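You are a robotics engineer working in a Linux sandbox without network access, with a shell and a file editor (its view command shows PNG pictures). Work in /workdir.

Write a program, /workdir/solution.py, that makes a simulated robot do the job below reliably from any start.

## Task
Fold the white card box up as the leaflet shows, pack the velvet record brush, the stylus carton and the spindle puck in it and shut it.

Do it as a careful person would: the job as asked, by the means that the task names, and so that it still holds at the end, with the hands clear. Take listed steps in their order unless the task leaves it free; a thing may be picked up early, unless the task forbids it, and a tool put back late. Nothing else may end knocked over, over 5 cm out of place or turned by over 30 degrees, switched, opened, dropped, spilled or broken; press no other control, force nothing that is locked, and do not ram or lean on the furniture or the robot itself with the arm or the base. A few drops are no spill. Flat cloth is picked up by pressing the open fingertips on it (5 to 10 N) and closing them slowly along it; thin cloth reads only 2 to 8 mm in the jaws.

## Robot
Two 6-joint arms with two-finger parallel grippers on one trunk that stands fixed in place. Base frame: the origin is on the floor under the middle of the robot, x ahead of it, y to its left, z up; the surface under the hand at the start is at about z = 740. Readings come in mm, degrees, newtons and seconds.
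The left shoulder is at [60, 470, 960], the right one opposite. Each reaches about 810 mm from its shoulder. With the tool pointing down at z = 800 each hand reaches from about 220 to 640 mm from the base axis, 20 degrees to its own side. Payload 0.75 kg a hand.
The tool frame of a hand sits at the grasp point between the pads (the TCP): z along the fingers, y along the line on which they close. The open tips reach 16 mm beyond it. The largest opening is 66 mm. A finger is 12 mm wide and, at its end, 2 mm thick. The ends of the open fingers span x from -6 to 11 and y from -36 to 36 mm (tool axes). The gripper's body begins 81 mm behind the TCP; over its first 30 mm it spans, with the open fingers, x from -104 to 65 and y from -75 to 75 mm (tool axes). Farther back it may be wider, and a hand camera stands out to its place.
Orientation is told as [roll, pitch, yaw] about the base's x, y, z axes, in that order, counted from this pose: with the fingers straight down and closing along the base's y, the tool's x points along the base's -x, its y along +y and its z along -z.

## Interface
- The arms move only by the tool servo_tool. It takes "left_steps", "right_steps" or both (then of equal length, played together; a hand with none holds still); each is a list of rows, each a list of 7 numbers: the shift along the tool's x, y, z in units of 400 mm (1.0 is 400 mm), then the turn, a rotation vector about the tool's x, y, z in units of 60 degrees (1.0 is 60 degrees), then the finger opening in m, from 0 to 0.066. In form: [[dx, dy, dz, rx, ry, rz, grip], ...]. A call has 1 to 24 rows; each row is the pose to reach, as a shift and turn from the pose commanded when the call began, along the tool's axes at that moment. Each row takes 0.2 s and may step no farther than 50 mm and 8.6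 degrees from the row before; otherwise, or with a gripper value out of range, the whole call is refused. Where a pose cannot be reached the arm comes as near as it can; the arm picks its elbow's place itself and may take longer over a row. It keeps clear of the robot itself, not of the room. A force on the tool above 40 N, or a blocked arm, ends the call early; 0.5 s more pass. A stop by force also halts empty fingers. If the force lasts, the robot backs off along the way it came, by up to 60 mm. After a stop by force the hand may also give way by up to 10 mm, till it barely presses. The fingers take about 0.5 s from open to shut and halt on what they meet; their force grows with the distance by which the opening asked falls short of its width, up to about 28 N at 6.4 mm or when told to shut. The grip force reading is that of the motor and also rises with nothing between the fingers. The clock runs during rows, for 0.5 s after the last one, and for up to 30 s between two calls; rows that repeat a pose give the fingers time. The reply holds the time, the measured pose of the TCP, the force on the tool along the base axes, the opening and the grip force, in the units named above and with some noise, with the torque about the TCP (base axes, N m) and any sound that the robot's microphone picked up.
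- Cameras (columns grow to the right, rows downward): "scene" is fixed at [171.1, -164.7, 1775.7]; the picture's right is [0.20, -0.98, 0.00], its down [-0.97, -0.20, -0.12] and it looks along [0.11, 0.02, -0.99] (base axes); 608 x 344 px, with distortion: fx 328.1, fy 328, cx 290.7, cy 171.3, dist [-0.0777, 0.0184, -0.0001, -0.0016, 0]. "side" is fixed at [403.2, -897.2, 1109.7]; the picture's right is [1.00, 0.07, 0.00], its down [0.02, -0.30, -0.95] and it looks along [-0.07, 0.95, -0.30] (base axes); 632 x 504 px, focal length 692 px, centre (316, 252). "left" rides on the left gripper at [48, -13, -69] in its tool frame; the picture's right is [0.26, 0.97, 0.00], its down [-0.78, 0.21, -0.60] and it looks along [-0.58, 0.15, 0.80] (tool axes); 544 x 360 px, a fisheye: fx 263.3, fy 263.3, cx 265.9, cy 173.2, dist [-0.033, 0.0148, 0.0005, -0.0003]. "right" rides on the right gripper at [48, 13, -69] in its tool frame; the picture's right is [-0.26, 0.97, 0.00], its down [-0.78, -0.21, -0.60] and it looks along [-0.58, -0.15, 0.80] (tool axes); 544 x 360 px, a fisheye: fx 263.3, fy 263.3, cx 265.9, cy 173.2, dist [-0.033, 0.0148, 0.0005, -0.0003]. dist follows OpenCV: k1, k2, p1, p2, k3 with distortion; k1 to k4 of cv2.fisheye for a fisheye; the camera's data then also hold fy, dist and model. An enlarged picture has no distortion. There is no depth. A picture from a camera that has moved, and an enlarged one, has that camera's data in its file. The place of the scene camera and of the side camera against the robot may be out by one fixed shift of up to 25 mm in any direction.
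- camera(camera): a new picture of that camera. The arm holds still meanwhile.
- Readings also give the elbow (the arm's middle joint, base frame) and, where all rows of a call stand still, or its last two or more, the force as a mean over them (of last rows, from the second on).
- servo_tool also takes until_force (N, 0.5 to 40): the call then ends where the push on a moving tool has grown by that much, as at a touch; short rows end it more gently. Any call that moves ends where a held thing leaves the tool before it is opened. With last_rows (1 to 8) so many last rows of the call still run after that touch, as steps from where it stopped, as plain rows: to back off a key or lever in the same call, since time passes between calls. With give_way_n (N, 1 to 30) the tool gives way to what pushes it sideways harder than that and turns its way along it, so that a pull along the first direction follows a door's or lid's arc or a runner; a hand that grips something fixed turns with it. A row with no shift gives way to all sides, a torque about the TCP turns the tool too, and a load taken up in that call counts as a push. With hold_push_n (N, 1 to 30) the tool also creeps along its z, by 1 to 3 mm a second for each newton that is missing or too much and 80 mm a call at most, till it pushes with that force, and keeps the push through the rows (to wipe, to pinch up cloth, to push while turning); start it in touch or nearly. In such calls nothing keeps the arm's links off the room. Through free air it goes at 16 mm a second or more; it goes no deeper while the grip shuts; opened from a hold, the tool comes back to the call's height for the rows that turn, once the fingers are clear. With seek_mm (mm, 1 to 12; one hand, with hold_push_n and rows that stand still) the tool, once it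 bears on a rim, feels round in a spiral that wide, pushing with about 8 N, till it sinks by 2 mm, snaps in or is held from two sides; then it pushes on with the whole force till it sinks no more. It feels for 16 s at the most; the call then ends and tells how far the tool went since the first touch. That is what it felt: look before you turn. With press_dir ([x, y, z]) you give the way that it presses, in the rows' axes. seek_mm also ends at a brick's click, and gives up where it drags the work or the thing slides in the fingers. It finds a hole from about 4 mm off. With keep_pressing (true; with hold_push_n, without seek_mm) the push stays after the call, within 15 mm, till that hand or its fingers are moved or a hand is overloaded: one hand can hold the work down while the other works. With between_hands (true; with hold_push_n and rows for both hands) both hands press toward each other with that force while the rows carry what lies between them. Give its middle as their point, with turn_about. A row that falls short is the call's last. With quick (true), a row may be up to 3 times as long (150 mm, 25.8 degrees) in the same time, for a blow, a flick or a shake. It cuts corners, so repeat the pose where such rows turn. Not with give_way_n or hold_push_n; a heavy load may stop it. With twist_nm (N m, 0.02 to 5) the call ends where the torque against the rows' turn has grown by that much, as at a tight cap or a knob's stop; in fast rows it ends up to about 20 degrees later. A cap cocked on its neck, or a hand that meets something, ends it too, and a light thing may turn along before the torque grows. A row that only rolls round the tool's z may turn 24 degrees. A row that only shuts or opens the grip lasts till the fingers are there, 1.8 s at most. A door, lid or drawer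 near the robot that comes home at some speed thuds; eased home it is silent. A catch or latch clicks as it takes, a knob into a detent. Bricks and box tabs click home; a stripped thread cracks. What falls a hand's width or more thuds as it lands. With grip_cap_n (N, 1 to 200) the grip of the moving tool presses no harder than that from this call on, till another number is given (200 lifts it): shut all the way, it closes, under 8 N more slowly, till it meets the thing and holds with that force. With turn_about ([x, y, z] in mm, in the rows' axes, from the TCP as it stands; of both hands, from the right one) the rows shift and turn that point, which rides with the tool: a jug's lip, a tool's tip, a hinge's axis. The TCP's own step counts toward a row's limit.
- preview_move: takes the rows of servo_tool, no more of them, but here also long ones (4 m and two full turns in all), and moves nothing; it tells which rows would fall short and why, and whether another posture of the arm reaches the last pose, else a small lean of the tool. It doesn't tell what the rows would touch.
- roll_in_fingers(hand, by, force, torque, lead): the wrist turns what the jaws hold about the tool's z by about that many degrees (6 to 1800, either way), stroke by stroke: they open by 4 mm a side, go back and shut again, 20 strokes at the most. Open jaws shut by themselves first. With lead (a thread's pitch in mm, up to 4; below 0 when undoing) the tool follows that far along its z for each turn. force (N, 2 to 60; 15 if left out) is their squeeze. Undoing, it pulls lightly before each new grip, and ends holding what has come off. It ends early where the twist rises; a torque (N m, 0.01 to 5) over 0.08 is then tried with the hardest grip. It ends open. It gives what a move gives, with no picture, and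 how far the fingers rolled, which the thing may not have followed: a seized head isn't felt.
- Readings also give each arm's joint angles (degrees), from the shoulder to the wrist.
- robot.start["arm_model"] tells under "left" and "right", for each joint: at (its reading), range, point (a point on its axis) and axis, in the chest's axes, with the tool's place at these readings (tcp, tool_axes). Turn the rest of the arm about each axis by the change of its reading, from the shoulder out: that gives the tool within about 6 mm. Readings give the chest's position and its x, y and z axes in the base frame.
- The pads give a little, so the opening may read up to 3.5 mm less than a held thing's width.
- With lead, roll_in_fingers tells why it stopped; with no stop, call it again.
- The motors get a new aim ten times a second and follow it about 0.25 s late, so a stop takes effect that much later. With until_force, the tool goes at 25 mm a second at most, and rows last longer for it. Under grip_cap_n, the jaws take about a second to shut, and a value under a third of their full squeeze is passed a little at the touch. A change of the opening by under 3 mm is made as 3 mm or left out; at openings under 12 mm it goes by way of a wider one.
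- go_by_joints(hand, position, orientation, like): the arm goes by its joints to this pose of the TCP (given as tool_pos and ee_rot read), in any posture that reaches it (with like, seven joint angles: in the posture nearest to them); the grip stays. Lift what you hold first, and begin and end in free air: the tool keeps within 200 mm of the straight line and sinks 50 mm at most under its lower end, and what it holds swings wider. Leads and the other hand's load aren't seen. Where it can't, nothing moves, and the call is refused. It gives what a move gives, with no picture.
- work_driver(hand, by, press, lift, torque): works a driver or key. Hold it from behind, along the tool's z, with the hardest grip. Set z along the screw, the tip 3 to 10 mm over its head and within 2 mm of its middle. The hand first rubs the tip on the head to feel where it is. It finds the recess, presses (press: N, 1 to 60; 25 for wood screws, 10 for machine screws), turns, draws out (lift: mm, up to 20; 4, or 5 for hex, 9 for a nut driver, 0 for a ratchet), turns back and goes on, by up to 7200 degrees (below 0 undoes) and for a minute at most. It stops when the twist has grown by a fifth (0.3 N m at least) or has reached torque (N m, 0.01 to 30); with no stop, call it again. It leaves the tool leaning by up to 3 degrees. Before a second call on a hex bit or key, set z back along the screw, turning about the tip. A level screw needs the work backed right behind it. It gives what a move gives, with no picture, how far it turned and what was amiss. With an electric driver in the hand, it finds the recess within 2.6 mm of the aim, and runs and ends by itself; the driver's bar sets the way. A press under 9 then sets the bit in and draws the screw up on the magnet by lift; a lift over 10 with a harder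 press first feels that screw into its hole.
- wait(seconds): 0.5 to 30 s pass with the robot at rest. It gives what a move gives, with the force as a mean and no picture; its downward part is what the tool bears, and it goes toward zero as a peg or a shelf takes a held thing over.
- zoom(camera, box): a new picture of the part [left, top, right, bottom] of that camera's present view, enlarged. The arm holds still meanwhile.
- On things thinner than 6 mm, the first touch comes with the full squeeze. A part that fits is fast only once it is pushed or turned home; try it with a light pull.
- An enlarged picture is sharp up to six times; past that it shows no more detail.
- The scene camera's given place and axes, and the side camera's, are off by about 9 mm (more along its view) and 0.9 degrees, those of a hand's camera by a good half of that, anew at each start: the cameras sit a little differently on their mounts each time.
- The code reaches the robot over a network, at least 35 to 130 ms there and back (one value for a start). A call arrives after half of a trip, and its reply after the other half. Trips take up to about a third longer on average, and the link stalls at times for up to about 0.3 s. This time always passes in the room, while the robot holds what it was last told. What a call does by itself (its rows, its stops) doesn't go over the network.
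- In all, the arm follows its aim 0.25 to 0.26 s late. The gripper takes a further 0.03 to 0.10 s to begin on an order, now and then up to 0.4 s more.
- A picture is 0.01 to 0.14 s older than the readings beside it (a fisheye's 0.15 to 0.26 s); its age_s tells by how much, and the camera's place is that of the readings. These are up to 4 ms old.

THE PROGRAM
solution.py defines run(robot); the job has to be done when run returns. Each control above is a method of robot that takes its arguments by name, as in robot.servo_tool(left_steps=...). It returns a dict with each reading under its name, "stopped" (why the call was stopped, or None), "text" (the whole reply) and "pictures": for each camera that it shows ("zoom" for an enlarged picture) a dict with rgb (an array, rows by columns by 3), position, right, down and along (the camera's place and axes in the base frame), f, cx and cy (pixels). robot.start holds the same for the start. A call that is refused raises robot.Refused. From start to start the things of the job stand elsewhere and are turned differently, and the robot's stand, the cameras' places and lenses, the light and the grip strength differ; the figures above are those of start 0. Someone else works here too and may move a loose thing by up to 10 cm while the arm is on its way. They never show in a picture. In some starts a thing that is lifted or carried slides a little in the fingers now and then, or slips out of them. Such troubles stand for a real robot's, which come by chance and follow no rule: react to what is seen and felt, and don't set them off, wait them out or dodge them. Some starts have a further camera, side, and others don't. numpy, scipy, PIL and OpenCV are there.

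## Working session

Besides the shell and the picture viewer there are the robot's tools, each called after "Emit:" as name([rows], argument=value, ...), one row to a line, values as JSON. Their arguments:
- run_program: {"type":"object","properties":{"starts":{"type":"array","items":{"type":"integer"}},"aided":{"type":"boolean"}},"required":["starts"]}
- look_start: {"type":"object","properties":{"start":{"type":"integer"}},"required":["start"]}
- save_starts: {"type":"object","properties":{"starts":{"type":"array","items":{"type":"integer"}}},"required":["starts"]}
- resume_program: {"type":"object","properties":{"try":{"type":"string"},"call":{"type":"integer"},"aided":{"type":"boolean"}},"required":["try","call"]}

Start 0 reads:
time_s: 0.0
left_tool_pos: [353.9, 15.1, 1012.6]
left_ee_rot: [0.6, 0.5, -0.2]
left_wrist_force: [1.2, -1.5, 0.9]
left_torque: [0.01, 0.05, -0.01]
left_opening: 66.0
left_finger_force: 0.0
left_joint angles: [57.1, 46.2, 0.0, 26.9, 0.1, 107.8, 56.9]
left_elbow: [200.0, 254.0, 1125.1]
right_tool_pos: [370.3, -381.0, 1024.2]
right_ee_rot: [-0.2, 0.4, -0.3]
right_wrist_force: [-0.3, -0.4, 0.9]
right_torque: [-0.02, -0.01, 0.0]
right_opening: 66.0
right_finger_force: 0.1
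right_joint angles: [16.0, -6.1, 0.0, 103.9, -0.1, 82.7, 16.3]
right_elbow: [86.1, -462.0, 1265.0]
chest position: [-0.0, -0.2, 959.9]
chest axes: [[1.0, 0.0, 0.0], [0.0, 1.0, 0.0], [0.0, 0.0, 1.0]]
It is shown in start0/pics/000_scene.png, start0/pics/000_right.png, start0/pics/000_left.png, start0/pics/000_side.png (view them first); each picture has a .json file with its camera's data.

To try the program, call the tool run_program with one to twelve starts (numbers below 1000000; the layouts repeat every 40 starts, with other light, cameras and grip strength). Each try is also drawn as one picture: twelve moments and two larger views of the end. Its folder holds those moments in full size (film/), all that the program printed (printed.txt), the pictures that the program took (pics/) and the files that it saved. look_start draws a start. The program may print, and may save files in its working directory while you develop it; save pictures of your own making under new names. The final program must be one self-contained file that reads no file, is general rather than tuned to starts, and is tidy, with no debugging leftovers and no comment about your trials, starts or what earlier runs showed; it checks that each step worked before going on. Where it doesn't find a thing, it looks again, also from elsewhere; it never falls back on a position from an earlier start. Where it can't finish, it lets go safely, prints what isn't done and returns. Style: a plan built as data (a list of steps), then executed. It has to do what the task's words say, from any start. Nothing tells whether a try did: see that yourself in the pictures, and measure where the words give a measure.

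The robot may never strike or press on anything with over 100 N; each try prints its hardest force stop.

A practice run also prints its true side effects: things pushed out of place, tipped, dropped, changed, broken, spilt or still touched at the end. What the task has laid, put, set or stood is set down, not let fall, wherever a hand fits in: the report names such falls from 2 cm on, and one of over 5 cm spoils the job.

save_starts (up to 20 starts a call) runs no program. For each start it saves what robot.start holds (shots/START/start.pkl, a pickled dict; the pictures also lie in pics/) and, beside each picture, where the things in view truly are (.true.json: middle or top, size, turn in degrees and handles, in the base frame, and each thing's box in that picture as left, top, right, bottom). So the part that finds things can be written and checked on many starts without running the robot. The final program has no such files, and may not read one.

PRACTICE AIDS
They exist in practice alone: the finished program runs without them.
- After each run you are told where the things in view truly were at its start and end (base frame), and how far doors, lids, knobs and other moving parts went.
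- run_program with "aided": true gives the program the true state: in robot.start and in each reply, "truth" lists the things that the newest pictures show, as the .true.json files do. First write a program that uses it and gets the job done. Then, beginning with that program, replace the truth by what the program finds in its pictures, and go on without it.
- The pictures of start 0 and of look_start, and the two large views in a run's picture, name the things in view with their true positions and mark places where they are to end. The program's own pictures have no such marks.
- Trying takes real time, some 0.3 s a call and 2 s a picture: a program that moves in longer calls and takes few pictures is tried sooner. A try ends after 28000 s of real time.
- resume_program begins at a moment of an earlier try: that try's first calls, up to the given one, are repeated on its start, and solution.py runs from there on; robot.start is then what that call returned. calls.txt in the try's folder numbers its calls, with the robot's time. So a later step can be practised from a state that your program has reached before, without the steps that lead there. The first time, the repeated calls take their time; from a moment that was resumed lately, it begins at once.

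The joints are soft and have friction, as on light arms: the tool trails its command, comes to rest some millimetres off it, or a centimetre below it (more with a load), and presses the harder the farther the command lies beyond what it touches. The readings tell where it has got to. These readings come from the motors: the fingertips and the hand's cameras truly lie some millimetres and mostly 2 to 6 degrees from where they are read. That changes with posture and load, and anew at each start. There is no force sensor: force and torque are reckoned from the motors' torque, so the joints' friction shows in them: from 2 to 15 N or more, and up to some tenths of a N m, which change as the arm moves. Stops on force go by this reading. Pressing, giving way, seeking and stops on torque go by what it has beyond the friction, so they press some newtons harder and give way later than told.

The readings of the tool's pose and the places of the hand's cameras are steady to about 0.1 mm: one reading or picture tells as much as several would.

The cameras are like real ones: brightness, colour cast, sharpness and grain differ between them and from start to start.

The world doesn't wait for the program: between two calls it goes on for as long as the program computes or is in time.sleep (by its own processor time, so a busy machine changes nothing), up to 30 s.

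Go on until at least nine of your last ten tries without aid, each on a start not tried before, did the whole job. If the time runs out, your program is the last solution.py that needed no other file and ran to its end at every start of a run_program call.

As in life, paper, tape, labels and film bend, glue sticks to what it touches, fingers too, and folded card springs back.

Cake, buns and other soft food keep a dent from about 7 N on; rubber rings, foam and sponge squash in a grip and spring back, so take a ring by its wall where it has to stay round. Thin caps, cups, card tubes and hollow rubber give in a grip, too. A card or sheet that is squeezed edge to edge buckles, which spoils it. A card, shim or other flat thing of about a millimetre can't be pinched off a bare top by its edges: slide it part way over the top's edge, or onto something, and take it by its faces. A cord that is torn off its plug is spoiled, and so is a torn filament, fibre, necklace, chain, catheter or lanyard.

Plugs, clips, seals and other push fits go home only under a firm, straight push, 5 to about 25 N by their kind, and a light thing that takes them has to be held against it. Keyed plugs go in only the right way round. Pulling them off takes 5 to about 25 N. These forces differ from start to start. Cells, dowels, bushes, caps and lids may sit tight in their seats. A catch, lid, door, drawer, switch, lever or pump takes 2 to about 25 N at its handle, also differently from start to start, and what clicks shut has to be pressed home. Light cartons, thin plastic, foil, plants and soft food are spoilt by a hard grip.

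```bash
cd /workdir; ls -laR . | head -60; nproc; free -g; python3 -c "import cv2,scipy,numpy;print(cv2.__version__,scipy.__version__,numpy.__version__)"
```

```text
.:
total 16
drwxr-xr-x  4 agent agent 4096 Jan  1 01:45 .
drwxr-xr-x 22 root  root  4096 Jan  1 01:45 ..
drwxr-xr-x  2 agent agent 4096 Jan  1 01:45 pics
drwxr-xr-x  3 agent agent 4096 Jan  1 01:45 start0

./pics:
total 8
drwxr-xr-x 2 agent agent 4096 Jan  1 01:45 .
drwxr-xr-x 4 agent agent 4096 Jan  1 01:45 ..

./start0:
total 12
drwxr-xr-x 3 agent agent 4096 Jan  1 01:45 .
drwxr-xr-x 4 agent agent 4096 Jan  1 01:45 ..
drwxr-xr-x 2 agent agent 4096 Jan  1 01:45 pics

./start0/pics:
total 1324
drwxr-xr-x 2 agent agent   4096 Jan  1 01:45 .
drwxr-xr-x 3 agent agent   4096 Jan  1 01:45 ..
-rw-r--r-- 1 agent agent    268 Jan  1  1970 000_left.json
-rw-r--r-- 1 agent agent 244112 Jan  1  1970 000_left.png
-rw-r--r-- 1 agent agent    270 Jan  1  1970 000_right.json
-rw-r--r-- 1 agent agent 282889 Jan  1  1970 000_right.png
-rw-r--r-- 1 agent agent    276 Jan  1  1970 000_scene.json
-rw-r--r-- 1 agent agent 263633 Jan  1  1970 000_scene.png
-rw-r--r-- 1 agent agent    196 Jan  1  1970 000_side.json
-rw-r--r-- 1 agent agent 530951 Jan  1  1970 000_side.png
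2
               total        used        free      shared  buff/cache   available
Mem:               3           0           3           0           0           3
Swap:              0           0           0
4.12.0 1.16.1 2.3.5
```

View /workdir/start0/pics/000_scene.png

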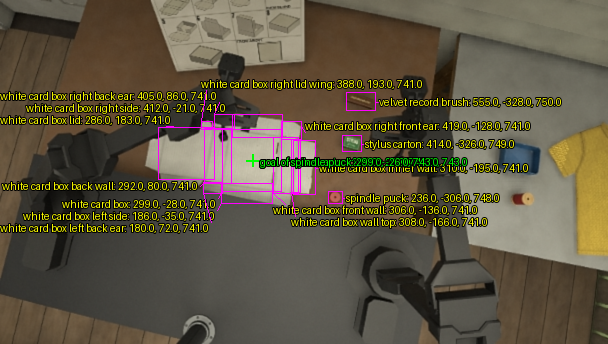

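View /workdir/start0/pics/000_right.png

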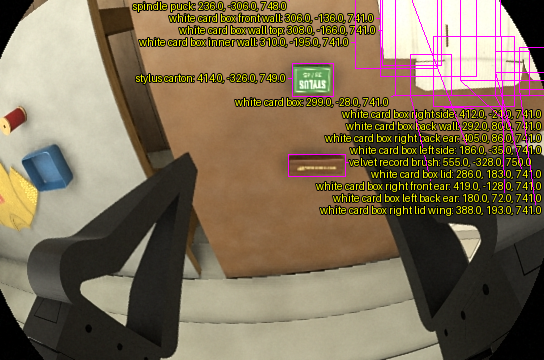

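View /workdir/start0/pics/000_left.png

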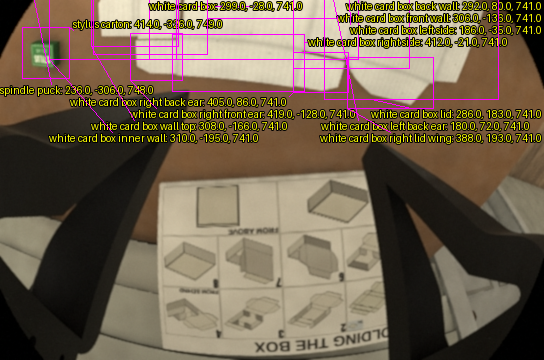

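View /workdir/start0/pics/000_side.png

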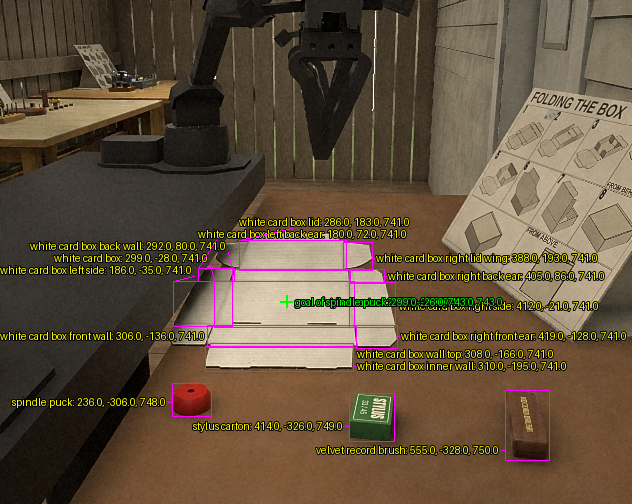

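Emit:
save_starts(starts=[0,1,2,3,4,5,6,7,8,9,10,11,12,13,14,15,16,17,18,19])

```text
shots/0: start.pkl, pics/000_scene.true.json, pics/000_right.true.json, pics/000_left.true.json, pics/000_side.true.json
shots/1: start.pkl, pics/000_scene.true.json, pics/000_right.true.json, pics/000_left.true.json, pics/000_side.true.json
shots/2: start.pkl, pics/000_scene.true.json, pics/000_right.true.json, pics/000_left.true.json, pics/000_side.true.json
shots/3: start.pkl, pics/000_scene.true.json, pics/000_right.true.json, pics/000_left.true.json, pics/000_side.true.json
shots/4: start.pkl, pics/000_scene.true.json, pics/000_right.true.json, pics/000_left.true.json, pics/000_side.true.json
shots/5: start.pkl, pics/000_scene.true.json, pics/000_right.true.json, pics/000_left.true.json, pics/000_side.true.json
shots/6: start.pkl, pics/000_scene.true.json, pics/000_right.true.json, pics/000_left.true.json, pics/000_side.true.json
shots/7: start.pkl, pics/000_scene.true.json, pics/000_right.true.json, pics/000_left.true.json, pics/000_side.true.json
shots/8: start.pkl, pics/000_scene.true.json, pics/000_right.true.json, pics/000_left.true.json, pics/000_side.true.json
shots/9: start.pkl, pics/000_scene.true.json, pics/000_right.true.json, pics/000_left.true.json, pics/000_side.true.json
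shots/10: start.pkl, pics/000_scene.true.json, pics/000_right.true.json, pics/000_left.true.json, pics/000_side.true.json
shots/11: start.pkl, pics/000_scene.true.json, pics/000_right.true.json, pics/000_left.true.json, pics/000_side.true.json
shots/12: start.pkl, pics/000_scene.true.json, pics/000_right.true.json, pics/000_left.true.json, pics/000_side.true.json
shots/13: start.pkl, pics/000_scene.true.json, pics/000_right.true.json, pics/000_left.true.json, pics/000_side.true.json
shots/14: start.pkl, pics/000_scene.true.json, pics/000_right.true.json, pics/000_left.true.json, pics/000_side.true.json
shots/15: start.pkl, pics/000_scene.true.json, pics/000_right.true.json, pics/000_left.true.json, pics/000_side.true.json
shots/16: start.pkl, pics/000_scene.true.json, pics/000_right.true.json, pics/000_left.true.json, pics/000_side.true.json
shots/17: start.pkl, pics/000_scene.true.json, pics/000_right.true.json, pics/000_left.true.json, pics/000_side.true.json
shots/18: start.pkl, pics/000_scene.true.json, pics/000_right.true.json, pics/000_left.true.json, pics/000_side.true.json
shots/19: start.pkl, pics/000_scene.true.json, pics/000_right.true.json, pics/000_left.true.json, pics/000_side.true.json
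```

```bash
cd /workdir; cat start0/pics/*.json; ls -R shots | head -40; cat shots/0/pics/*scene.true.json
```

```text
{"position": [306.6, 1.5, 1081.9], "right": [-0.2529, 0.9674, 0.0156], "down": [0.782, 0.1949, 0.592], "along": [0.5697, 0.1618, -0.8058], "f": 263.3, "cx": 265.9, "cy": 173.2, "fy": 263.3, "dist": [-0.033, 0.0148, 0.0005, -0.0003], "model": "fisheye", "age_s": 0.173}{"position": [324.6, -367.2, 1093.1], "right": [0.2615, 0.9652, -0.0032], "down": [0.779, -0.2091, 0.5912], "along": [0.57, -0.1571, -0.8066], "f": 263.3, "cx": 265.9, "cy": 173.2, "fy": 263.3, "dist": [-0.033, 0.0148, 0.0005, -0.0003], "model": "fisheye", "age_s": 0.2}{"position": [171.1, -164.7, 1775.7], "right": [0.1965, -0.9805, 0.0], "down": [-0.9738, -0.1951, -0.1172], "along": [0.1149, 0.023, -0.9931], "f": 328.1, "cx": 290.7, "cy": 171.3, "fy": 328.0, "dist": [-0.0777, 0.0184, -0.0001, -0.0016, 0], "model": "radial", "age_s": 0.125}{"position": [403.2, -897.2, 1109.7], "right": [0.9973, 0.0731, 0.0], "down": [0.0222, -0.3025, -0.9529], "along": [-0.0696, 0.9504, -0.3033], "f": 692.4, "cx": 316.0, "cy": 252.0, "age_s": 0.126}shots:
0
1
10
11
12
13
14
15
16
17
18
19
2
3
4
5
6
7
8
9

shots/0:
pics
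start.pkl

shots/0/pics:
000_left.json
000_left.png
000_left.true.json
000_right.json
000_right.png
000_right.true.json
000_scene.json
000_scene.png
000_scene.true.json
000_side.json
000_side.png
000_side.true.json

{"time_s": 0.0, "things": [{"name": "white card box", "centre": [299.0, -28.0, 741.0], "size": [173.0, 163.0, 3.0], "yaw": 4.0, "tilt": 0, "foot_top_z": [740.0, 743.0], "box": [222, 129, 281, 191]}, {"name": "velvet record brush", "centre": [555.0, -328.0, 750.0], "size": [90.0, 30.0, 20.0], "yaw": -96.0, "tilt": 0, "foot_top_z": [740.0, 760.0], "box": [346, 92, 375, 110]}, {"name": "white card box inside", "top": [299.0, -26.0, 743.0], "size": [146.0, 126.0], "yaw": 4.0}, {"name": "stylus carton", "centre": [414.0, -326.0, 749.0], "size": [52.0, 38.0, 18.0], "yaw": -95.0, "tilt": 0, "foot_top_z": [740.0, 758.0], "box": [342, 135, 361, 151]}, {"name": "spindle puck", "centre": [236.0, -306.0, 748.0], "size": [38.0, 38.0, 17.0], "yaw": -141.0, "tilt": 0, "foot_top_z": [740.0, 757.0], "box": [328, 191, 342, 203]}, {"name": "white card box right side", "centre": [412.0, -21.0, 741.0], "moves": "turns", "axis": [0.06, -1.0, 0.0], "pivot": [386.0, -23.0, 741.0], "now": -0.0, "shut_open": [90.0, 0.0], "box": [232, 114, 282, 137]}, {"name": "white card box back wall", "centre": [292.0, 80.0, 741.0], "moves": "turns", "axis": [1.0, 0.06, 0.0], "pivot": [294.0, 54.0, 741.0], "now": -0.0, "shut_open": [90.0, 0.0], "box": [204, 128, 231, 183]}, {"name": "white card box right back ear", "centre": [405.0, 86.0, 741.0], "handles": [[400.0, 109.0, 741.0]], "moves": "turns", "axis": [1.0, 0.06, 0.0], "pivot": [408.0, 57.0, 741.0], "now": 0.0, "shut_open": [90.0, 0.0], "box": [214, 114, 234, 129]}, {"name": "white card box right front ear", "centre": [419.0, -128.0, 741.0], "handles":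 [[416.0, -151.0, 741.0]], "moves": "turns", "axis": [-1.0, -0.06, 0.0], "pivot": [418.0, -99.0, 741.0], "now": -0.0, "shut_open": [90.0, 0.0], "box": [281, 121, 301, 139]}, {"name": "white card box front wall", "centre": [306.0, -136.0, 741.0], "moves": "turns", "axis": [-1.0, -0.06, 0.0], "pivot": [304.0, -109.0, 741.0], "now": -0.0, "shut_open": [90.0, 0.0], "box": [273, 137, 298, 193]}, {"name": "white card box left side", "centre": [186.0, -35.0, 741.0], "moves": "turns", "axis": [-0.06, 1.0, 0.0], "pivot": [213.0, -33.0, 741.0], "now": -0.0, "shut_open": [90.0, 0.0], "box": [221, 183, 272, 203]}, {"name": "white card box wall top", "centre": [308.0, -166.0, 741.0], "moves": "turns", "axis": [-1.0, -0.06, 0.0], "pivot": [308.0, -162.0, 741.0], "now": -0.0, "shut_open": [90.0, 0.0], "box": [291, 139, 300, 192]}, {"name": "white card box left back ear", "centre": [180.0, 72.0, 741.0], "handles": [[189.0, 96.0, 741.0]], "moves": "turns", "axis": [1.0, 0.06, 0.0], "pivot": [181.0, 43.0, 741.0], "now": 0.0, "shut_open": [90.0, 0.0], "box": [203, 182, 222, 193]}, {"name": "white card box lid", "centre": [286.0, 183.0, 741.0], "moves": "turns", "axis": [1.0, 0.06, 0.0], "pivot": [291.0, 106.0, 741.0], "now": 0.0, "shut_open": [90.0, 0.0], "box": [158, 127, 214, 179]}, {"name": "white card box right lid wing", "centre": [388.0, 193.0, 741.0], "handles": [[404.0, 206.0, 741.0]], "moves": "turns", "axis": [0.06, -1.0, 0.0], "pivot": [368.0, 188.0, 741.0], "now": 0.0, "shut_open": [90.0, 0.0], "box": [201, 121, 212, 129]}, {"name": "white card box inner wall", "centre": [310.0, -195.0, 741.0], "handles": [[311.0, -213.0, 741.0]], "moves": "turns", "axis": [-1.0, -0.06, 0.0], "pivot": [308.0, -169.0, 741.0], "now": -0.0, "shut_open": [90.0, 0.0], "box": [293, 140, 315, 194]}]}
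```

```bash
cd /workdir; cat > solution.py <<'E'
import numpy as np, cv2
def run(robot):
    for k,v in robot.start.items():
        if k not in('pictures',): print(k, v)
    print([m for m in dir(robot) if not m.startswith('_')])
    r=robot.zoom(camera='side', box=[440,80,632,340])
    print(r['text'])
    print({k:(v if k!='rgb' else v.shape) for k,v in r['pictures']['zoom'].items()})
    robot.zoom(camera='left', box=[150,170,400,360])
    robot.zoom(camera='scene', box=[140,0,320,80])
    robot.zoom(camera='scene', box=[130,90,340,220])
    robot.zoom(camera='side', box=[160,220,420,380])
    r=robot.servo_tool(left_steps=[[0,0,-0.1,0,0,0,0.066]])
    print(r['text']); print(r.keys())
E
python3 - <<'E'
import pickle,json,numpy as np,cv2
ims=[]
for s in range(20):
    d=pickle.load(open(f'shots/{s}/start.pkl','rb'))
    ims.append(d['pictures']['scene']['rgb'][:,:,::-1])
    print(s,list(d['pictures']),d['pictures']['scene']['rgb'].shape,d['left_tool_pos'],d['right_tool_pos'],d['pictures']['scene']['position'])
    t=json.load(open(f'shots/{s}/pics/000_scene.true.json'))
    for o in t['things']:
        if 'size' in o: print('    ',o['name'],o.get('centre',o.get('top')),o['size'],o['yaw'])
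H=max(i.shape[0] for i in ims);W=max(i.shape[1] for i in ims)
for k in range(2):
    M=np.zeros((H*4,W*3,3),np.uint8)
    for j,i in enumerate(ims[k*10:k*10+10]):
        M[j//3*H:j//3*H+i.shape[0],j%3*W:j%3*W+i.shape[1]]=i
    cv2.imwrite(f'pics/m{k}.png',M)
E
```

```text
0 ['scene', 'right', 'left', 'side'] (344, 608, 3) [353.9, 15.1, 1012.6] [370.3, -381.0, 1024.2] [ 171.1 -164.7 1775.7]
     white card box [299.0, -28.0, 741.0] [173.0, 163.0, 3.0] 4.0
     velvet record brush [555.0, -328.0, 750.0] [90.0, 30.0, 20.0] -96.0
     white card box inside [299.0, -26.0, 743.0] [146.0, 126.0] 4.0
     stylus carton [414.0, -326.0, 749.0] [52.0, 38.0, 18.0] -95.0
     spindle puck [236.0, -306.0, 748.0] [38.0, 38.0, 17.0] -141.0
1 ['scene', 'right', 'left', 'side'] (344, 608, 3) [316.7, 159.0, 1076.1] [281.5, -70.0, 1058.4] [ 286.5 -196.5 1757.7]
     white card box [450.0, 249.0, 741.0] [173.0, 163.0, 3.0] 34.0
     velvet record brush [427.0, -64.0, 750.0] [90.0, 30.0, 20.0] -132.0
     white card box inside [449.0, 251.0, 743.0] [146.0, 126.0] 34.0
     stylus carton [568.0, -51.0, 749.0] [52.0, 38.0, 18.0] -41.0
     spindle puck [405.0, -223.0, 748.0] [38.0, 38.0, 17.0] -91.0
2 ['scene', 'right', 'left', 'side'] (344, 608, 3) [316.4, 160.4, 1076.6] [326.7, -136.3, 992.2] [ 145.9  171.3 1838.2]
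     white card box [474.0, 157.0, 741.0] [173.0, 163.0, 3.0] -9.0
     velvet record brush [285.0, -23.0, 750.0] [90.0, 30.0, 20.0] -102.0
     white card box inside [475.0, 159.0, 743.0] [146.0, 126.0] -9.0
     stylus carton [426.0, -140.0, 749.0] [52.0, 38.0, 18.0] 38.0
     spindle puck [349.0, -321.0, 748.0] [38.0, 38.0, 17.0] -148.0
3 ['scene', 'right', 'left', 'side'] (344, 608, 3) [338.6, 104.9, 1004.7] [331.2, -125.0, 1011.8] [  73.1  -52.3 2046.4]
     white card box [373.0, 128.0, 741.0] [173.0, 163.0, 3.0] -5.0
     velvet record brush [611.0, -111.0, 750.0] [90.0, 30.0, 20.0] 70.0
     white card box inside [373.0, 130.0, 743.0] [146.0, 126.0] -5.0
     stylus carton [514.0, -223.0, 749.0] [52.0, 38.0, 18.0] 130.0
     spindle puck [343.0, -191.0, 748.0] [38.0, 38.0, 17.0] -122.0
4 ['scene', 'right', 'left', 'side'] (344, 608, 3) [350.8, 46.8, 983.4] [400.3, -302.4, 1042.0] [ 116.    56.9 1778.2]
     white card box [373.0, 34.0, 741.0] [173.0, 163.0, 3.0] -31.0
     velvet record brush [300.0, -325.0, 750.0] [90.0, 30.0, 20.0] -33.0
     white card box inside [373.0, 36.0, 743.0] [146.0, 126.0] -31.0
     stylus carton [567.0, -198.0, 749.0] [52.0, 38.0, 18.0] -81.0
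     spindle puck [348.0, -243.0, 748.0] [38.0, 38.0, 17.0] -25.0
5 ['scene', 'right', 'left', 'side'] (344, 608, 3) [280.4, 75.3, 1056.3] [434.5, -289.6, 985.8] [ 507.5   45.9 1749.4]
     white card box [405.0, 69.0, 741.0] [173.0, 163.0, 3.0] -21.0
     velvet record brush [603.0, -36.0, 750.0] [90.0, 30.0, 20.0] 124.0
     white card box inside [405.0, 70.0, 743.0] [146.0, 126.0] -21.0
     stylus carton [493.0, -256.0, 749.0] [52.0, 38.0, 18.0] -10.0
     spindle puck [437.0, -193.0, 748.0] [38.0, 38.0, 17.0] -76.0
6 ['scene', 'right', 'left', 'side'] (344, 608, 3) [378.2, 178.8, 1009.9] [275.3, -90.3, 1067.0] [ 183.5   85.8 1733.8]
     white card box [373.0, 138.0, 741.0] [173.0, 163.0, 3.0] 21.0
     velvet record brush [451.0, -194.0, 750.0] [90.0, 30.0, 20.0] 78.0
     white card box inside [372.0, 140.0, 743.0] [146.0, 126.0] 21.0
     stylus carton [275.0, -112.0, 749.0] [52.0, 38.0, 18.0] 50.0
     spindle puck [217.0, 30.0, 748.0] [38.0, 38.0, 17.0] 154.0
     box leaflet [660.0, 256.0, 873.0] [420.0, 193.0, 265.0] -77.0
7 ['scene', 'right', 'left', 'side'] (344, 608, 3) [335.4, 115.1, 1030.8] [360.5, -212.1, 1026.3] [  91.9  -68.9 1731.3]
     white card box [316.0, 110.0, 741.0] [173.0, 163.0, 3.0] 12.0
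     velvet record brush [561.0, -133.0, 750.0] [90.0, 30.0, 20.0] -33.0
     white card box inside [315.0, 112.0, 743.0] [146.0, 126.0] 12.0
     stylus carton [337.0, -185.0, 749.0] [52.0, 38.0, 18.0] -73.0
     spindle puck [408.0, -345.0, 748.0] [38.0, 38.0, 17.0] -13.0
8 ['scene', 'right', 'left', 'side'] (344, 608, 3) [342.4, 89.3, 1000.1] [416.4, -366.3, 1031.5] [ 128.4   14.  1761.2]
     white card box [343.0, 69.0, 741.0] [173.0, 163.0, 3.0] 3.0
     velvet record brush [423.0, -366.0, 750.0] [90.0, 30.0, 20.0] -64.0
     white card box inside [342.0, 71.0, 743.0] [146.0, 126.0] 3.0
     stylus carton [437.0, -241.0, 749.0] [52.0, 38.0, 18.0] 93.0
     spindle puck [465.0, -150.0, 748.0] [38.0, 38.0, 17.0] 19.0
9 ['scene', 'right', 'left', 'side'] (344, 608, 3) [289.3, -17.7, 973.6] [385.6, -402.3, 1069.6] [ 652.6  468.2 1500.1]
     white card box [270.0, 11.0, 741.0] [173.0, 163.0, 3.0] -1.0
     velvet record brush [241.0, -269.0, 750.0] [90.0, 30.0, 20.0] 113.0
     white card box inside [270.0, 13.0, 743.0] [146.0, 126.0] -1.0
     stylus carton [418.0, -183.0, 749.0] [52.0, 38.0, 18.0] -77.0
     spindle puck [356.0, -360.0, 748.0] [38.0, 38.0, 17.0] -156.0
10 ['scene', 'right', 'left', 'side'] (344, 608, 3) [350.6, 50.0, 999.1] [361.7, -327.4, 1071.0] [ 131.9  -16.  1746.4]
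     white card box [359.0, -11.0, 741.0] [173.0, 163.0, 3.0] 42.0
     velvet record brush [295.0, -237.0, 750.0] [90.0, 30.0, 20.0] 29.0
     white card box inside [358.0, -9.0, 743.0] [146.0, 126.0] 42.0
     stylus carton [544.0, -277.0, 749.0] [52.0, 38.0, 18.0] 14.0
     spindle puck [389.0, -318.0, 748.0] [38.0, 38.0, 17.0] -33.0
11 ['scene', 'right', 'left', 'side'] (344, 608, 3) [324.6, 141.0, 1030.9] [271.6, -101.3, 1068.4] [ 102.   -42.1 1715. ]
     white card box [419.0, 193.0, 741.0] [173.0, 163.0, 3.0] 18.0
     velvet record brush [451.0, -108.0, 750.0] [90.0, 30.0, 20.0] -24.0
     white card box inside [419.0, 194.0, 743.0] [146.0, 126.0] 18.0
     stylus carton [443.0, -251.0, 749.0] [52.0, 38.0, 18.0] -100.0
     spindle puck [327.0, -74.0, 748.0] [38.0, 38.0, 17.0] -29.0
12 ['scene', 'right', 'left', 'side'] (344, 608, 3) [315.0, 162.1, 1045.9] [347.6, -65.5, 988.6] [-113.1  191.7 2012.6]
     white card box [309.0, 153.0, 741.0] [173.0, 163.0, 3.0] -18.0
     velvet record brush [485.0, 9.0, 750.0] [90.0, 30.0, 20.0] 16.0
     white card box inside [310.0, 154.0, 743.0] [146.0, 126.0] -18.0
     stylus carton [310.0, -146.0, 749.0] [52.0, 38.0, 18.0] -72.0
     spindle puck [459.0, -60.0, 748.0] [38.0, 38.0, 17.0] 5.0
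13 ['scene', 'right', 'left', 'side'] (344, 608, 3) [276.6, 88.3, 1075.4] [431.2, -317.6, 1002.8] [  80.5   96.  1776.5]
     white card box [264.0, 130.0, 741.0] [173.0, 163.0, 3.0] -29.0
     velvet record brush [351.0, -274.0, 750.0] [90.0, 30.0, 20.0] 14.0
     white card box inside [265.0, 131.0, 743.0] [146.0, 126.0] -29.0
     stylus carton [291.0, -150.0, 749.0] [52.0, 38.0, 18.0] 78.0
     spindle puck [468.0, -55.0, 748.0] [38.0, 38.0, 17.0] -162.0
14 ['scene', 'right', 'left', 'side'] (344, 608, 3) [285.8, 51.1, 1052.9] [344.0, -237.8, 1046.8] [ 320.2  360.2 1761.2]
     white card box [478.0, 121.0, 741.0] [173.0, 163.0, 3.0] -16.0
     velvet record brush [591.0, -186.0, 750.0] [90.0, 30.0, 20.0] -13.0
     white card box inside [479.0, 122.0, 743.0] [146.0, 126.0] -16.0
     stylus carton [346.0, -117.0, 749.0] [52.0, 38.0, 18.0] 26.0
     spindle puck [391.0, -295.0, 748.0] [38.0, 38.0, 17.0] -156.0
15 ['scene', 'right', 'left', 'side'] (344, 608, 3) [406.8, 215.4, 987.7] [383.4, -166.0, 971.1] [ 309.    -9.3 1733.1]
     white card box [410.0, 167.0, 741.0] [173.0, 163.0, 3.0] -19.0
     velvet record brush [597.0, -169.0, 750.0] [90.0, 30.0, 20.0] 117.0
     white card box inside [410.0, 168.0, 743.0] [146.0, 126.0] -19.0
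     stylus carton [402.0, -95.0, 749.0] [52.0, 38.0, 18.0] -61.0
     spindle puck [516.0, -56.0, 748.0] [38.0, 38.0, 17.0] 7.0
16 ['scene', 'right', 'left', 'side'] (344, 608, 3) [319.5, 152.9, 1045.4] [339.2, -100.5, 973.5] [ 121.8  -25.3 1751.4]
     white card box [343.0, 198.0, 741.0] [173.0, 163.0, 3.0] 35.0
     velvet record brush [474.0, -53.0, 750.0] [90.0, 30.0, 20.0] -70.0
     white card box inside [342.0, 200.0, 743.0] [146.0, 126.0] 35.0
     stylus carton [531.0, -200.0, 749.0] [52.0, 38.0, 18.0] 46.0
     spindle puck [236.0, -46.0, 748.0] [38.0, 38.0, 17.0] 121.0
17 ['scene', 'right', 'left', 'side'] (344, 608, 3) [288.6, 29.9, 1073.4] [428.9, -314.0, 1001.6] [ 109.6  -34.5 1811.5]
     white card box [339.0, 106.0, 741.0] [173.0, 163.0, 3.0] -7.0
     velvet record brush [490.0, -305.0, 750.0] [90.0, 30.0, 20.0] 158.0
     white card box inside [339.0, 108.0, 743.0] [146.0, 126.0] -7.0
     stylus carton [272.0, -148.0, 749.0] [52.0, 38.0, 18.0] -107.0
     spindle puck [228.0, -286.0, 748.0] [38.0, 38.0, 17.0] 19.0
18 ['scene', 'right', 'left', 'side'] (344, 608, 3) [371.1, 193.2, 1005.2] [318.8, -154.7, 1069.0] [ 158.4  111.1 1723.7]
     white card box [325.0, 135.0, 741.0] [173.0, 163.0, 3.0] 30.0
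     velvet record brush [458.0, -178.0, 750.0] [90.0, 30.0, 20.0] -114.0
     white card box inside [324.0, 136.0, 743.0] [146.0, 126.0] 30.0
     stylus carton [475.0, -79.0, 749.0] [52.0, 38.0, 18.0] -38.0
     spindle puck [260.0, -153.0, 748.0] [38.0, 38.0, 17.0] -174.0
     box leaflet [651.0, 180.0, 873.0] [420.0, 193.0, 265.0] -90.0
19 ['scene', 'right', 'left', 'side'] (344, 608, 3) [354.0, 3.3, 973.5] [368.6, -312.8, 1040.3] [ 109.8  -17.7 1739. ]
     white card box [303.0, 38.0, 741.0] [173.0, 163.0, 3.0] -5.0
     velvet record brush [336.0, -278.0, 750.0] [90.0, 30.0, 20.0] 55.0
     white card box inside [303.0, 39.0, 743.0] [146.0, 126.0] -5.0
     stylus carton [619.0, -214.0, 749.0] [52.0, 38.0, 18.0] -76.0
     spindle puck [436.0, -215.0, 748.0] [38.0, 38.0, 17.0] -76.0
```

Emit:
run_program(starts=[0], aided=true)

```text
start 0: the program ran to its end; ended at 1 s after 6 calls; force stops 0; side effects: none; picture: runs/002_start0/film.png
truly, at the start (base frame, mm): white card box middle [299.0, -28.0, 741.0], turned 4.0 degrees; velvet record brush middle [555.0, -328.0, 750.0], turned -96.0 degrees; white card box inside top [299.0, -26.0, 743.0], turned 4.0 degrees; stylus carton middle [414.0, -326.0, 749.0], turned -95.0 degrees; spindle puck middle [236.0, -306.0, 748.0], turned -141.0 degrees; white card box right side middle [412.0, -21.0, 741.0], turned to -0.0 degrees (shut 90.0, open 0.0); white card box back wall middle [292.0, 80.0, 741.0], turned to -0.0 degrees (shut 90.0, open 0.0); white card box right back ear middle [405.0, 86.0, 741.0], turned to 0.0 degrees (shut 90.0, open 0.0); white card box right front ear middle [419.0, -128.0, 741.0], turned to -0.0 degrees (shut 90.0, open 0.0); white card box front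 wall middle [306.0, -136.0, 741.0], turned to -0.0 degrees (shut 90.0, open 0.0); white card box left side middle [186.0, -35.0, 741.0], turned to -0.0 degrees (shut 90.0, open 0.0); white card box wall top middle [308.0, -166.0, 741.0], turned to -0.0 degrees (shut 90.0, open 0.0); white card box left back ear middle [180.0, 72.0, 741.0], turned to 0.0 degrees (shut 90.0, open 0.0); white card box lid middle [286.0, 183.0, 741.0], turned to 0.0 degrees (shut 90.0, open 0.0); white card box right lid wing middle [388.0, 193.0, 741.0], turned to 0.0 degrees (shut 90.0, open 0.0); white card box inner wall middle [310.0, -195.0, 741.0], turned to -0.0 degrees (shut 90.0, open 0.0)
truly, at the end (base frame, mm): white card box middle [299.0, -28.0, 741.0], turned 4.0 degrees; velvet record brush middle [555.0, -328.0, 750.0], turned -96.0 degrees; white card box inside top [299.0, -26.0, 743.0], turned 4.0 degrees; stylus carton middle [414.0, -326.0, 749.0], turned -95.0 degrees; spindle puck middle [236.0, -306.0, 748.0], turned -141.0 degrees; white card box right side middle [412.0, -21.0, 741.0], turned to -0.0 degrees (shut 90.0, open 0.0); white card box back wall middle [292.0, 80.0, 741.0], turned to -0.0 degrees (shut 90.0, open 0.0); white card box right back ear middle [405.0, 86.0, 741.0], turned to 0.0 degrees (shut 90.0, open 0.0); white card box front wall middle [306.0, -136.0, 741.0], turned to -0.0 degrees (shut 90.0, open 0.0); white card box right front ear middle [419.0, -128.0, 741.0], turned to -0.0 degrees (shut 90.0, open 0.0); white card box left side middle [186.0, -35.0, 741.0], turned to -0.0 degrees (shut 90.0, open 0.0); white card box wall top middle [308.0, -166.0, 741.0], turned to -0.0 degrees (shut 90.0, open 0.0); white card box left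 back ear middle [180.0, 72.0, 741.0], turned to 0.0 degrees (shut 90.0, open 0.0); white card box inner wall middle [310.0, -195.0, 741.0], turned to -0.0 degrees (shut 90.0, open 0.0); white card box lid middle [286.0, 183.0, 741.0], turned to 0.0 degrees (shut 90.0, open 0.0); white card box right lid wing middle [388.0, 193.0, 741.0], turned to 0.0 degrees (shut 90.0, open 0.0)
truly, parts that move: white card box right side turns from 90 (shut) to 0 (open) degrees: -0 at the start, -0 to -0 on the way, -0 at the end; white card box back wall turns from 90 (shut) to 0 (open) degrees: -0 at the start, -0 to -0 on the way, -0 at the end; white card box right back ear turns from 90 (shut) to 0 (open) degrees: 0 at the start, 0 to 0 on the way, 0 at the end; white card box right front ear turns from 90 (shut) to 0 (open) degrees: -0 at the start, -0 to -0 on the way, -0 at the end; white card box front wall turns from 90 (shut) to 0 (open) degrees: -0 at the start, -0 to -0 on the way, -0 at the end; white card box left side turns from 90 (shut) to 0 (open) degrees: -0 at the start, -0 to -0 on the way, -0 at the end; white card box wall top turns from 90 (shut) to 0 (open) degrees: -0 at the start, -0 to -0 on the way, -0 at the end; white card box left back ear turns from 90 (shut) to 0 (open) degrees: 0 at the start, 0 to 0 on the way, 0 at the end
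': [354.0, 15.0, 52.6], 'tool_axes': [[-1.0, 0.0029, 0.0093], [0.003, 0.9999, 0.0111], [-0.0093, 0.0112, -0.9999]]}, 'right': {'at': [16.03, -6.1, 0.0, 103.94, -0.07, 82.67, 16.32], 'range': [[-175.0, 175.0], [-104.0, 70.0], [0.0, 0.0], [2.0, 178.0], [-175.0, 175.0], [-105.0, 126.0], [-175.0, 175.0]], 'point': [[60.0, -470.0, -48.0], [60.0, -470.0, 0.0], [60.0, -470.0, 0.0], [86.2, -462.5, 304.6], [276.7, -407.7, 277.4], [371.9, -380.4, 263.8], [371.0, -380.7, 159.0]], 'axis': [[0.0, 0.0, 1.0], [-0.2762, 0.9611, 0.0], [0.0, 0.0, 0.0], [-0.2762, 0.9611, 0.0], [0.9521, 0.2736, -0.1363], [-0.2764, 0.9611, -0.0011], [-0.0081, -0.0035, -1.0]], 'slides': [False, False, False, False, False, False, False], 'tcp': [370.4, -381.1, 64.0], 'tool_axes': [[-1.0, 0.0057, 0.0073], [0.0057, 1.0, -0.0036], [-0.0073, -0.0035, -1.0]]}}
['Refused', 'start']
1.94 times; it has an f, cx and cy of its own
{'position': array([ 403.2, -897.2, 1109.7]), 'right': array([0.9973, 0.0731, 0.    ]), 'down': array([ 0.0222, -0.3025, -0.9529]), 'along': array([-0.0696,  0.9504, -0.3033]), 'f': 1342.1, 'cx': 19.4, 'cy': 333.4, 'age_s': 0.129, 'rgb': (504, 632, 3)}
time_s: 1.2
left_tool_pos: [352.5, 17.2, 1033.2]
left_ee_rot: [0.1, 0.2, -0.1]
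left_wrist_force: [-5.9, 7.4, -2.6]
left_torque: [-0.14, -0.18, 0.03]
left_opening: 66.0
left_finger_force: 0.0
left_joint angles: [57.1, 49.6, 0.0, 16.0, 0.2, 114.7, 57.0]
left_elbow: [205.2, 246.0, 1108.9]
left hand out of reach, approached as far as the arm can: row 1 (row 1: the arm is stretched; short by 25.0 mm and 0.0 degrees)
right_tool_pos: [370.2, -381.0, 1024.2]
right_ee_rot: [-0.2, 0.4, -0.3]
right_wrist_force: [0.8, 0.2, -0.1]
right_torque: [0.03, 0.07, 0.0]
right_opening: 66.0
right_finger_force: 0.1
right_joint angles: [16.0, -6.1, 0.0, 103.9, -0.1, 82.7, 16.3]
right_elbow: [86.1, -462.0, 1265.0]
left joints allow a turn about the tool's z of: [230.0, -110.0]
chest position: [-0.0, -0.2, 959.9]
chest axes: [[1.0, 0.0, 0.0], [0.0, 1.0, 0.0], [0.0, 0.0, 1.0]]
dict_keys(['stopped', 'text', 'time_s', 'left_tool_pos', 'left_ee_rot', 'left_wrist_force', 'left_torque', 'left_opening', 'left_finger_force', 'left_joint angles', 'left_elbow', 'left hand out of reach, approached as far as the arm can', 'right_tool_pos', 'right_ee_rot', 'right_wrist_force', 'right_torque', 'right_opening', 'right_finger_force', 'right_joint angles', 'right_elbow', "left joints allow a turn about the tool's z of", 'chest position', 'chest axes', 'truth', 'pictures'])
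```

```bash
cd /workdir; ls -R runs; cat runs/002_start0/printed.txt | cut -c1-2500; cat runs/002_start0/calls.txt
```

```text
runs:
002_start0

runs/002_start0:
calls.txt
film
film.png
pics
printed.txt
solution.py

runs/002_start0/film:
00_0s.png
01_0s.png
02_0s.png
03_0s.png
04_0s.png
05_0s.png
06_1s.png
07_1s.png
08_1s.png
09_1s.png
10_1s.png
11_1s.png

runs/002_start0/pics:
000_left.json
000_left.png
000_right.json
000_right.png
000_scene.json
000_scene.png
000_side.json
000_side.png
001_zoom.json
001_zoom.png
002_zoom.json
002_zoom.png
003_zoom.json
003_zoom.png
004_zoom.json
004_zoom.png
005_zoom.json
005_zoom.png
stopped None
text time_s: 0.0
left_tool_pos: [353.9, 15.1, 1012.6]
left_ee_rot: [0.6, 0.5, -0.2]
left_wrist_force: [1.2, -1.5, 0.9]
left_torque: [0.01, 0.05, -0.01]
left_opening: 66.0
left_finger_force: 0.0
left_joint angles: [57.1, 46.2, 0.0, 26.9, 0.1, 107.8, 56.9]
left_elbow: [200.0, 254.0, 1125.1]
right_tool_pos: [370.3, -381.0, 1024.2]
right_ee_rot: [-0.2, 0.4, -0.3]
right_wrist_force: [-0.3, -0.4, 0.9]
right_torque: [-0.02, -0.01, 0.0]
right_opening: 66.0
right_finger_force: 0.1
right_joint angles: [16.0, -6.1, 0.0, 103.9, -0.1, 82.7, 16.3]
right_elbow: [86.1, -462.0, 1265.0]
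chest position: [-0.0, -0.2, 959.9]
chest axes: [[1.0, 0.0, 0.0], [0.0, 1.0, 0.0], [0.0, 0.0, 1.0]]
time_s 0.0
left_tool_pos [353.9, 15.1, 1012.6]
left_ee_rot [0.6, 0.5, -0.2]
left_wrist_force [1.2, -1.5, 0.9]
left_torque [0.01, 0.05, -0.01]
left_opening 66.0
left_finger_force 0.0
left_joint angles [57.1, 46.2, 0.0, 26.9, 0.1, 107.8, 56.9]
left_elbow [200.0, 254.0, 1125.1]
right_tool_pos [370.3, -381.0, 1024.2]
right_ee_rot [-0.2, 0.4, -0.3]
right_wrist_force [-0.3, -0.4, 0.9]
right_torque [-0.02, -0.01, 0.0]
right_opening 66.0
right_finger_force 0.1
right_joint angles [16.0, -6.1, 0.0, 103.9, -0.1, 82.7, 16.3]
right_elbow [86.1, -462.0, 1265.0]
chest position [-0.0, -0.2, 959.9]
chest axes [[1.0, 0.0, 0.0], [0.0, 1.0, 0.0], [0.0, 0.0, 1.0]]
truth [{'name': 'white card box', 'centre': [299.0, -28.0, 741.0], 'size': [173.0, 163.0, 3.0], 'yaw': 4.0, 'tilt': 0, 'foot_top_z': [740.0, 743.0]}, {'name': 'velvet record brush', 'centre': [555.0, -328.0, 750.0], 'size': [90.0, 30.0, 20.0], 'yaw': -96.0, 'tilt': 0, 'foot_top_z': [740.0, 760.0]}, {'name': 'white card box inside', 'top': [299.0, -26.0, 743.0], 'size': [146.0, 126.0], 'yaw': 4.0}, {'name': 'stylus carton', 'centre': [414.0, -326.0, 749.0], 'size': [52.0, 38.0, 18.0], 'yaw': -95.0, 'tilt': 0, 'foot_top_z': [740.0, 758.0]}, {'name': 'spindle puck', 'centre': [236.0, -306.0, 748.0], 'size': [38.0, 38.0, 17.0], 'yaw': -141.0, 'tilt': 0, 'foot_top_z': [740.0, 757.0]}, {'name': 'white card box right side', 'centre': [412.0, -21.0, 741.0], 'moves': 'turns', 'axis': [0.06, -1.0, 0.0], 'pivot': [386.0, -23.0, 741.0], 'now': -0.0, 'shut_open': [90.0, 0.0]}, {'name': 'white card box back wall', 'centre': [292.0, 80.0, 741.0], 'moves': 'turns', 'axis': [1.0, 0.06, 0.0], 'pivot': [294.0, 54.0, 741.0], 'now': -0.0, 'shut_open': [90.0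, 0.0]}, {'name': 'white card box right back ear', 'centre': [405.0, 86.0, 741.0], 'handles': [[400.0, 109.0, 741.0]], 'moves': 'turns', 'axis': [1.0, 0.06, 0.0], 'pivot': [408.0, 57.0, 741.0], 'now': 0.0, 'shut_open': [90.0, 0.0]}, {'name': 'white card box right front ear', 'centre': [419.0, -128.0, 741.0], 'handles': [[416.0, -151.0, 741.0]], 'moves': 'turns', 'axis': [-1.0, -0.06, 0.0], 'pivot': [418.0, -99.0, 741.0], 'now': -0.0, 'shut_open': [90.0, 0.0]}, {'name': 'white card box front wall', 'centre': [306.0, -136.0, 741.0], 'moves': 'turns', 'axis': [-1.0, -0.06, 0.0], 'pivot': [304.0, -109.0, 741.0], 'now': -0.0, 'shut_open': [90.0, 0.0]}, {'name': 'white card box left side', 'centre': [186.0, -35.0, 741.0], 'moves': 'turns', 'axis': [-0.06, 1.0, 0.0], 'pivot': [213.0, -33.0, 741.0], 'now': -0.0, 'shut_open': [90.0, 0.0]}, {'name': 'white card box wall top', 'centre': [308.0, -166.0, 741.0], 'moves': 'turns', 'axis': [-1.0, -0.06, 0.0], 'pivot': [308.0, -162.0, 741.0], 'now': -0.0, 'shut_open': [90.0, 0.0]}, {'name': 'white card box left back ear', 'centre': [180.0, 72.0, 741.0], 'handles': [[189.0, 96.0, 741.0]], 'moves': 'turns', 'axis': [1.0, 0.06, 0.0], 'pivot': [181.0, 43.0, 741.0], 'now': 0.0, 'shut_open': [90.0, 0.0]}, {'name': 'white card box lid', 'centre': [286.0, 183.0, 741.0], 'moves': 'turns', 'axis': [1.0, 0.06, 0.0], 'pivot': [291.0, 106.0, 741.0], 'now': 0.0, 'shut_open': [90.0, 0.0]}, {'name': 'white
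arm_model {'left': {'at': [57.09, 46.18, 0.0, 26.86, 0.15, 107.81, 56.92], 'range': [[-175.0, 175.0], [-104.0, 70.0], [0.0, 0.0], [2.0, 178.0], [-175.0, 175.0], [-105.0, 126.0], [-175.0, 175.0]], 'point': [[60.0, 470.0, -48.1], [60.0, 470.0, 0.0], [60.0, 470.0, 0.0], [200.0, 253.7, 164.8], [303.9, 93.1, 223.1], [355.9, 12.8, 252.3], [354.8, 13.9, 147.6]], 'axis': [[0.0, 0.0, -1.0], [0.8395, 0.5433, 0.0], [0.0, 0.0, 0.0], [0.8395, 0.5433, 0.0], [-0.5197, 0.803, -0.2917], [0.8399, 0.5427, -0.0024], [0.0101, -0.0112, 0.9999]], 'slides': [False, False, False, False, False, False, False], 'tcp': [354.0, 15.0, 52.6], 'tool_axes': [[-1.0, 0.0029, 0.0093], [0.003, 0.9999, 0.0111], [-0.0093, 0.0112, -0.9999]]}, 'right': {'at': [16.03, -6.1, 0.0, 103.94, -0.07, 82.67, 16.32], 'range': [[-175.0, 175.0], [-104.0, 70.0], [0.0, 0.0], [2.0, 178.0], [-175.0, 175.0], [-105.0, 126.0], [-175.0, 175.0]], 'point': [[60.0, -470.0, -48.0], [60.0, -470.0, 0.0], [60.0, -470.0, 0.0], [86.2, -462.5, 304.6], [276.7, -407.7, 277.4], [371.9, -380.4, 263.8], [371.0, -380.7, 159.0]], 'axis': [[0.0, 0.0, 1.0], [-0.2762, 0.9611, 0.0], [0.0, 0.0, 0.0], [-0.2762, 0.9611, 0.0], [0.9521, 0.2736, -0.1363], [-0.2764, 0.9611, -0.0011], [-0.0081, -0.0035, -1.0]], 'slides': [False, False, False, False, False, False, False], 'tcp': [370.4, -381.1, 64.0], 'tool_axes': [[-1.0, 0.0057, 0.0073], [0.0057, 1.0, -0.0036], [-0.0073, -0.0035, -1.0]]}}
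['Refused', 'start']
1.94 times; it has an f, cx and cy of its own
{'position': array([ 403.2, -897.2, 1109.7]), 'right': array([0.9973, 0.0731, 0.    ]), 'down': array([ 0.0222, -0.3025, -0.9529]), 'along': array([-0.0696,  0.9504, -0.3033]), 'f': 1342.1, 'cx': 19.4, 'cy': 333.4, 'age_s': 0.129, 'rgb': (504, 632, 3)}
time_s: 1.2
left_tool_pos: [352.5, 17.2, 1033.2]
left_ee_rot: [0.1, 0.2, -0.1]
left_wrist_force: [-5.9, 7.4, -2.6]
left_torque: [-0.14, -0.18, 0.03]
left_opening: 66.0
left_finger_force: 0.0
left_joint angles: [57.1, 49.6, 0.0, 16.0, 0.2, 114.7, 57.0]
left_elbow: [205.2, 246.0, 1108.9]
left hand out of reach, approached as far as the arm can: row 1 (row 1: the arm is stretched; short by 25.0 mm and 0.0 degrees)
right_tool_pos: [370.2, -381.0, 1024.2]
right_ee_rot: [-0.2, 0.4, -0.3]
right_wrist_force: [0.8, 0.2, -0.1]
right_torque: [0.03, 0.07, 0.0]
right_opening: 66.0
right_finger_force: 0.1
right_joint angles: [16.0, -6.1, 0.0, 103.9, -0.1, 82.7, 16.3]
right_elbow: [86.1, -462.0, 1265.0]
left joints allow a turn about the tool's z of: [230.0, -110.0]
chest position: [-0.0, -0.2, 959.9]
chest axes: [[1.0, 0.0, 0.0], [0.0, 1.0, 0.0], [0.0, 0.0, 1.0]]
dict_keys(['stopped', 'text', 'time_s', 'left_tool_pos', 'left_ee_rot', 'left_wrist_force', 'left_torque', 'left_opening', 'left_finger_force', 'left_joint angles', 'left_elbow', 'left hand out of reach, approached as far as the arm can', 'right_tool_pos', 'right_ee_rot', 'right_wrist_force', 'right_torque', 'right_opening', 'right_finger_force', 'right_joint angles', 'right_elbow', "left joints allow a turn about the tool's z of", 'chest position', 'chest axes', 'truth', 'pictures'])
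1 0.1 s zoom
2 0.1 s zoom
3 0.2 s zoom
4 0.2 s zoom
5 0.3 s zoom
6 1.2 s servo_tool
```

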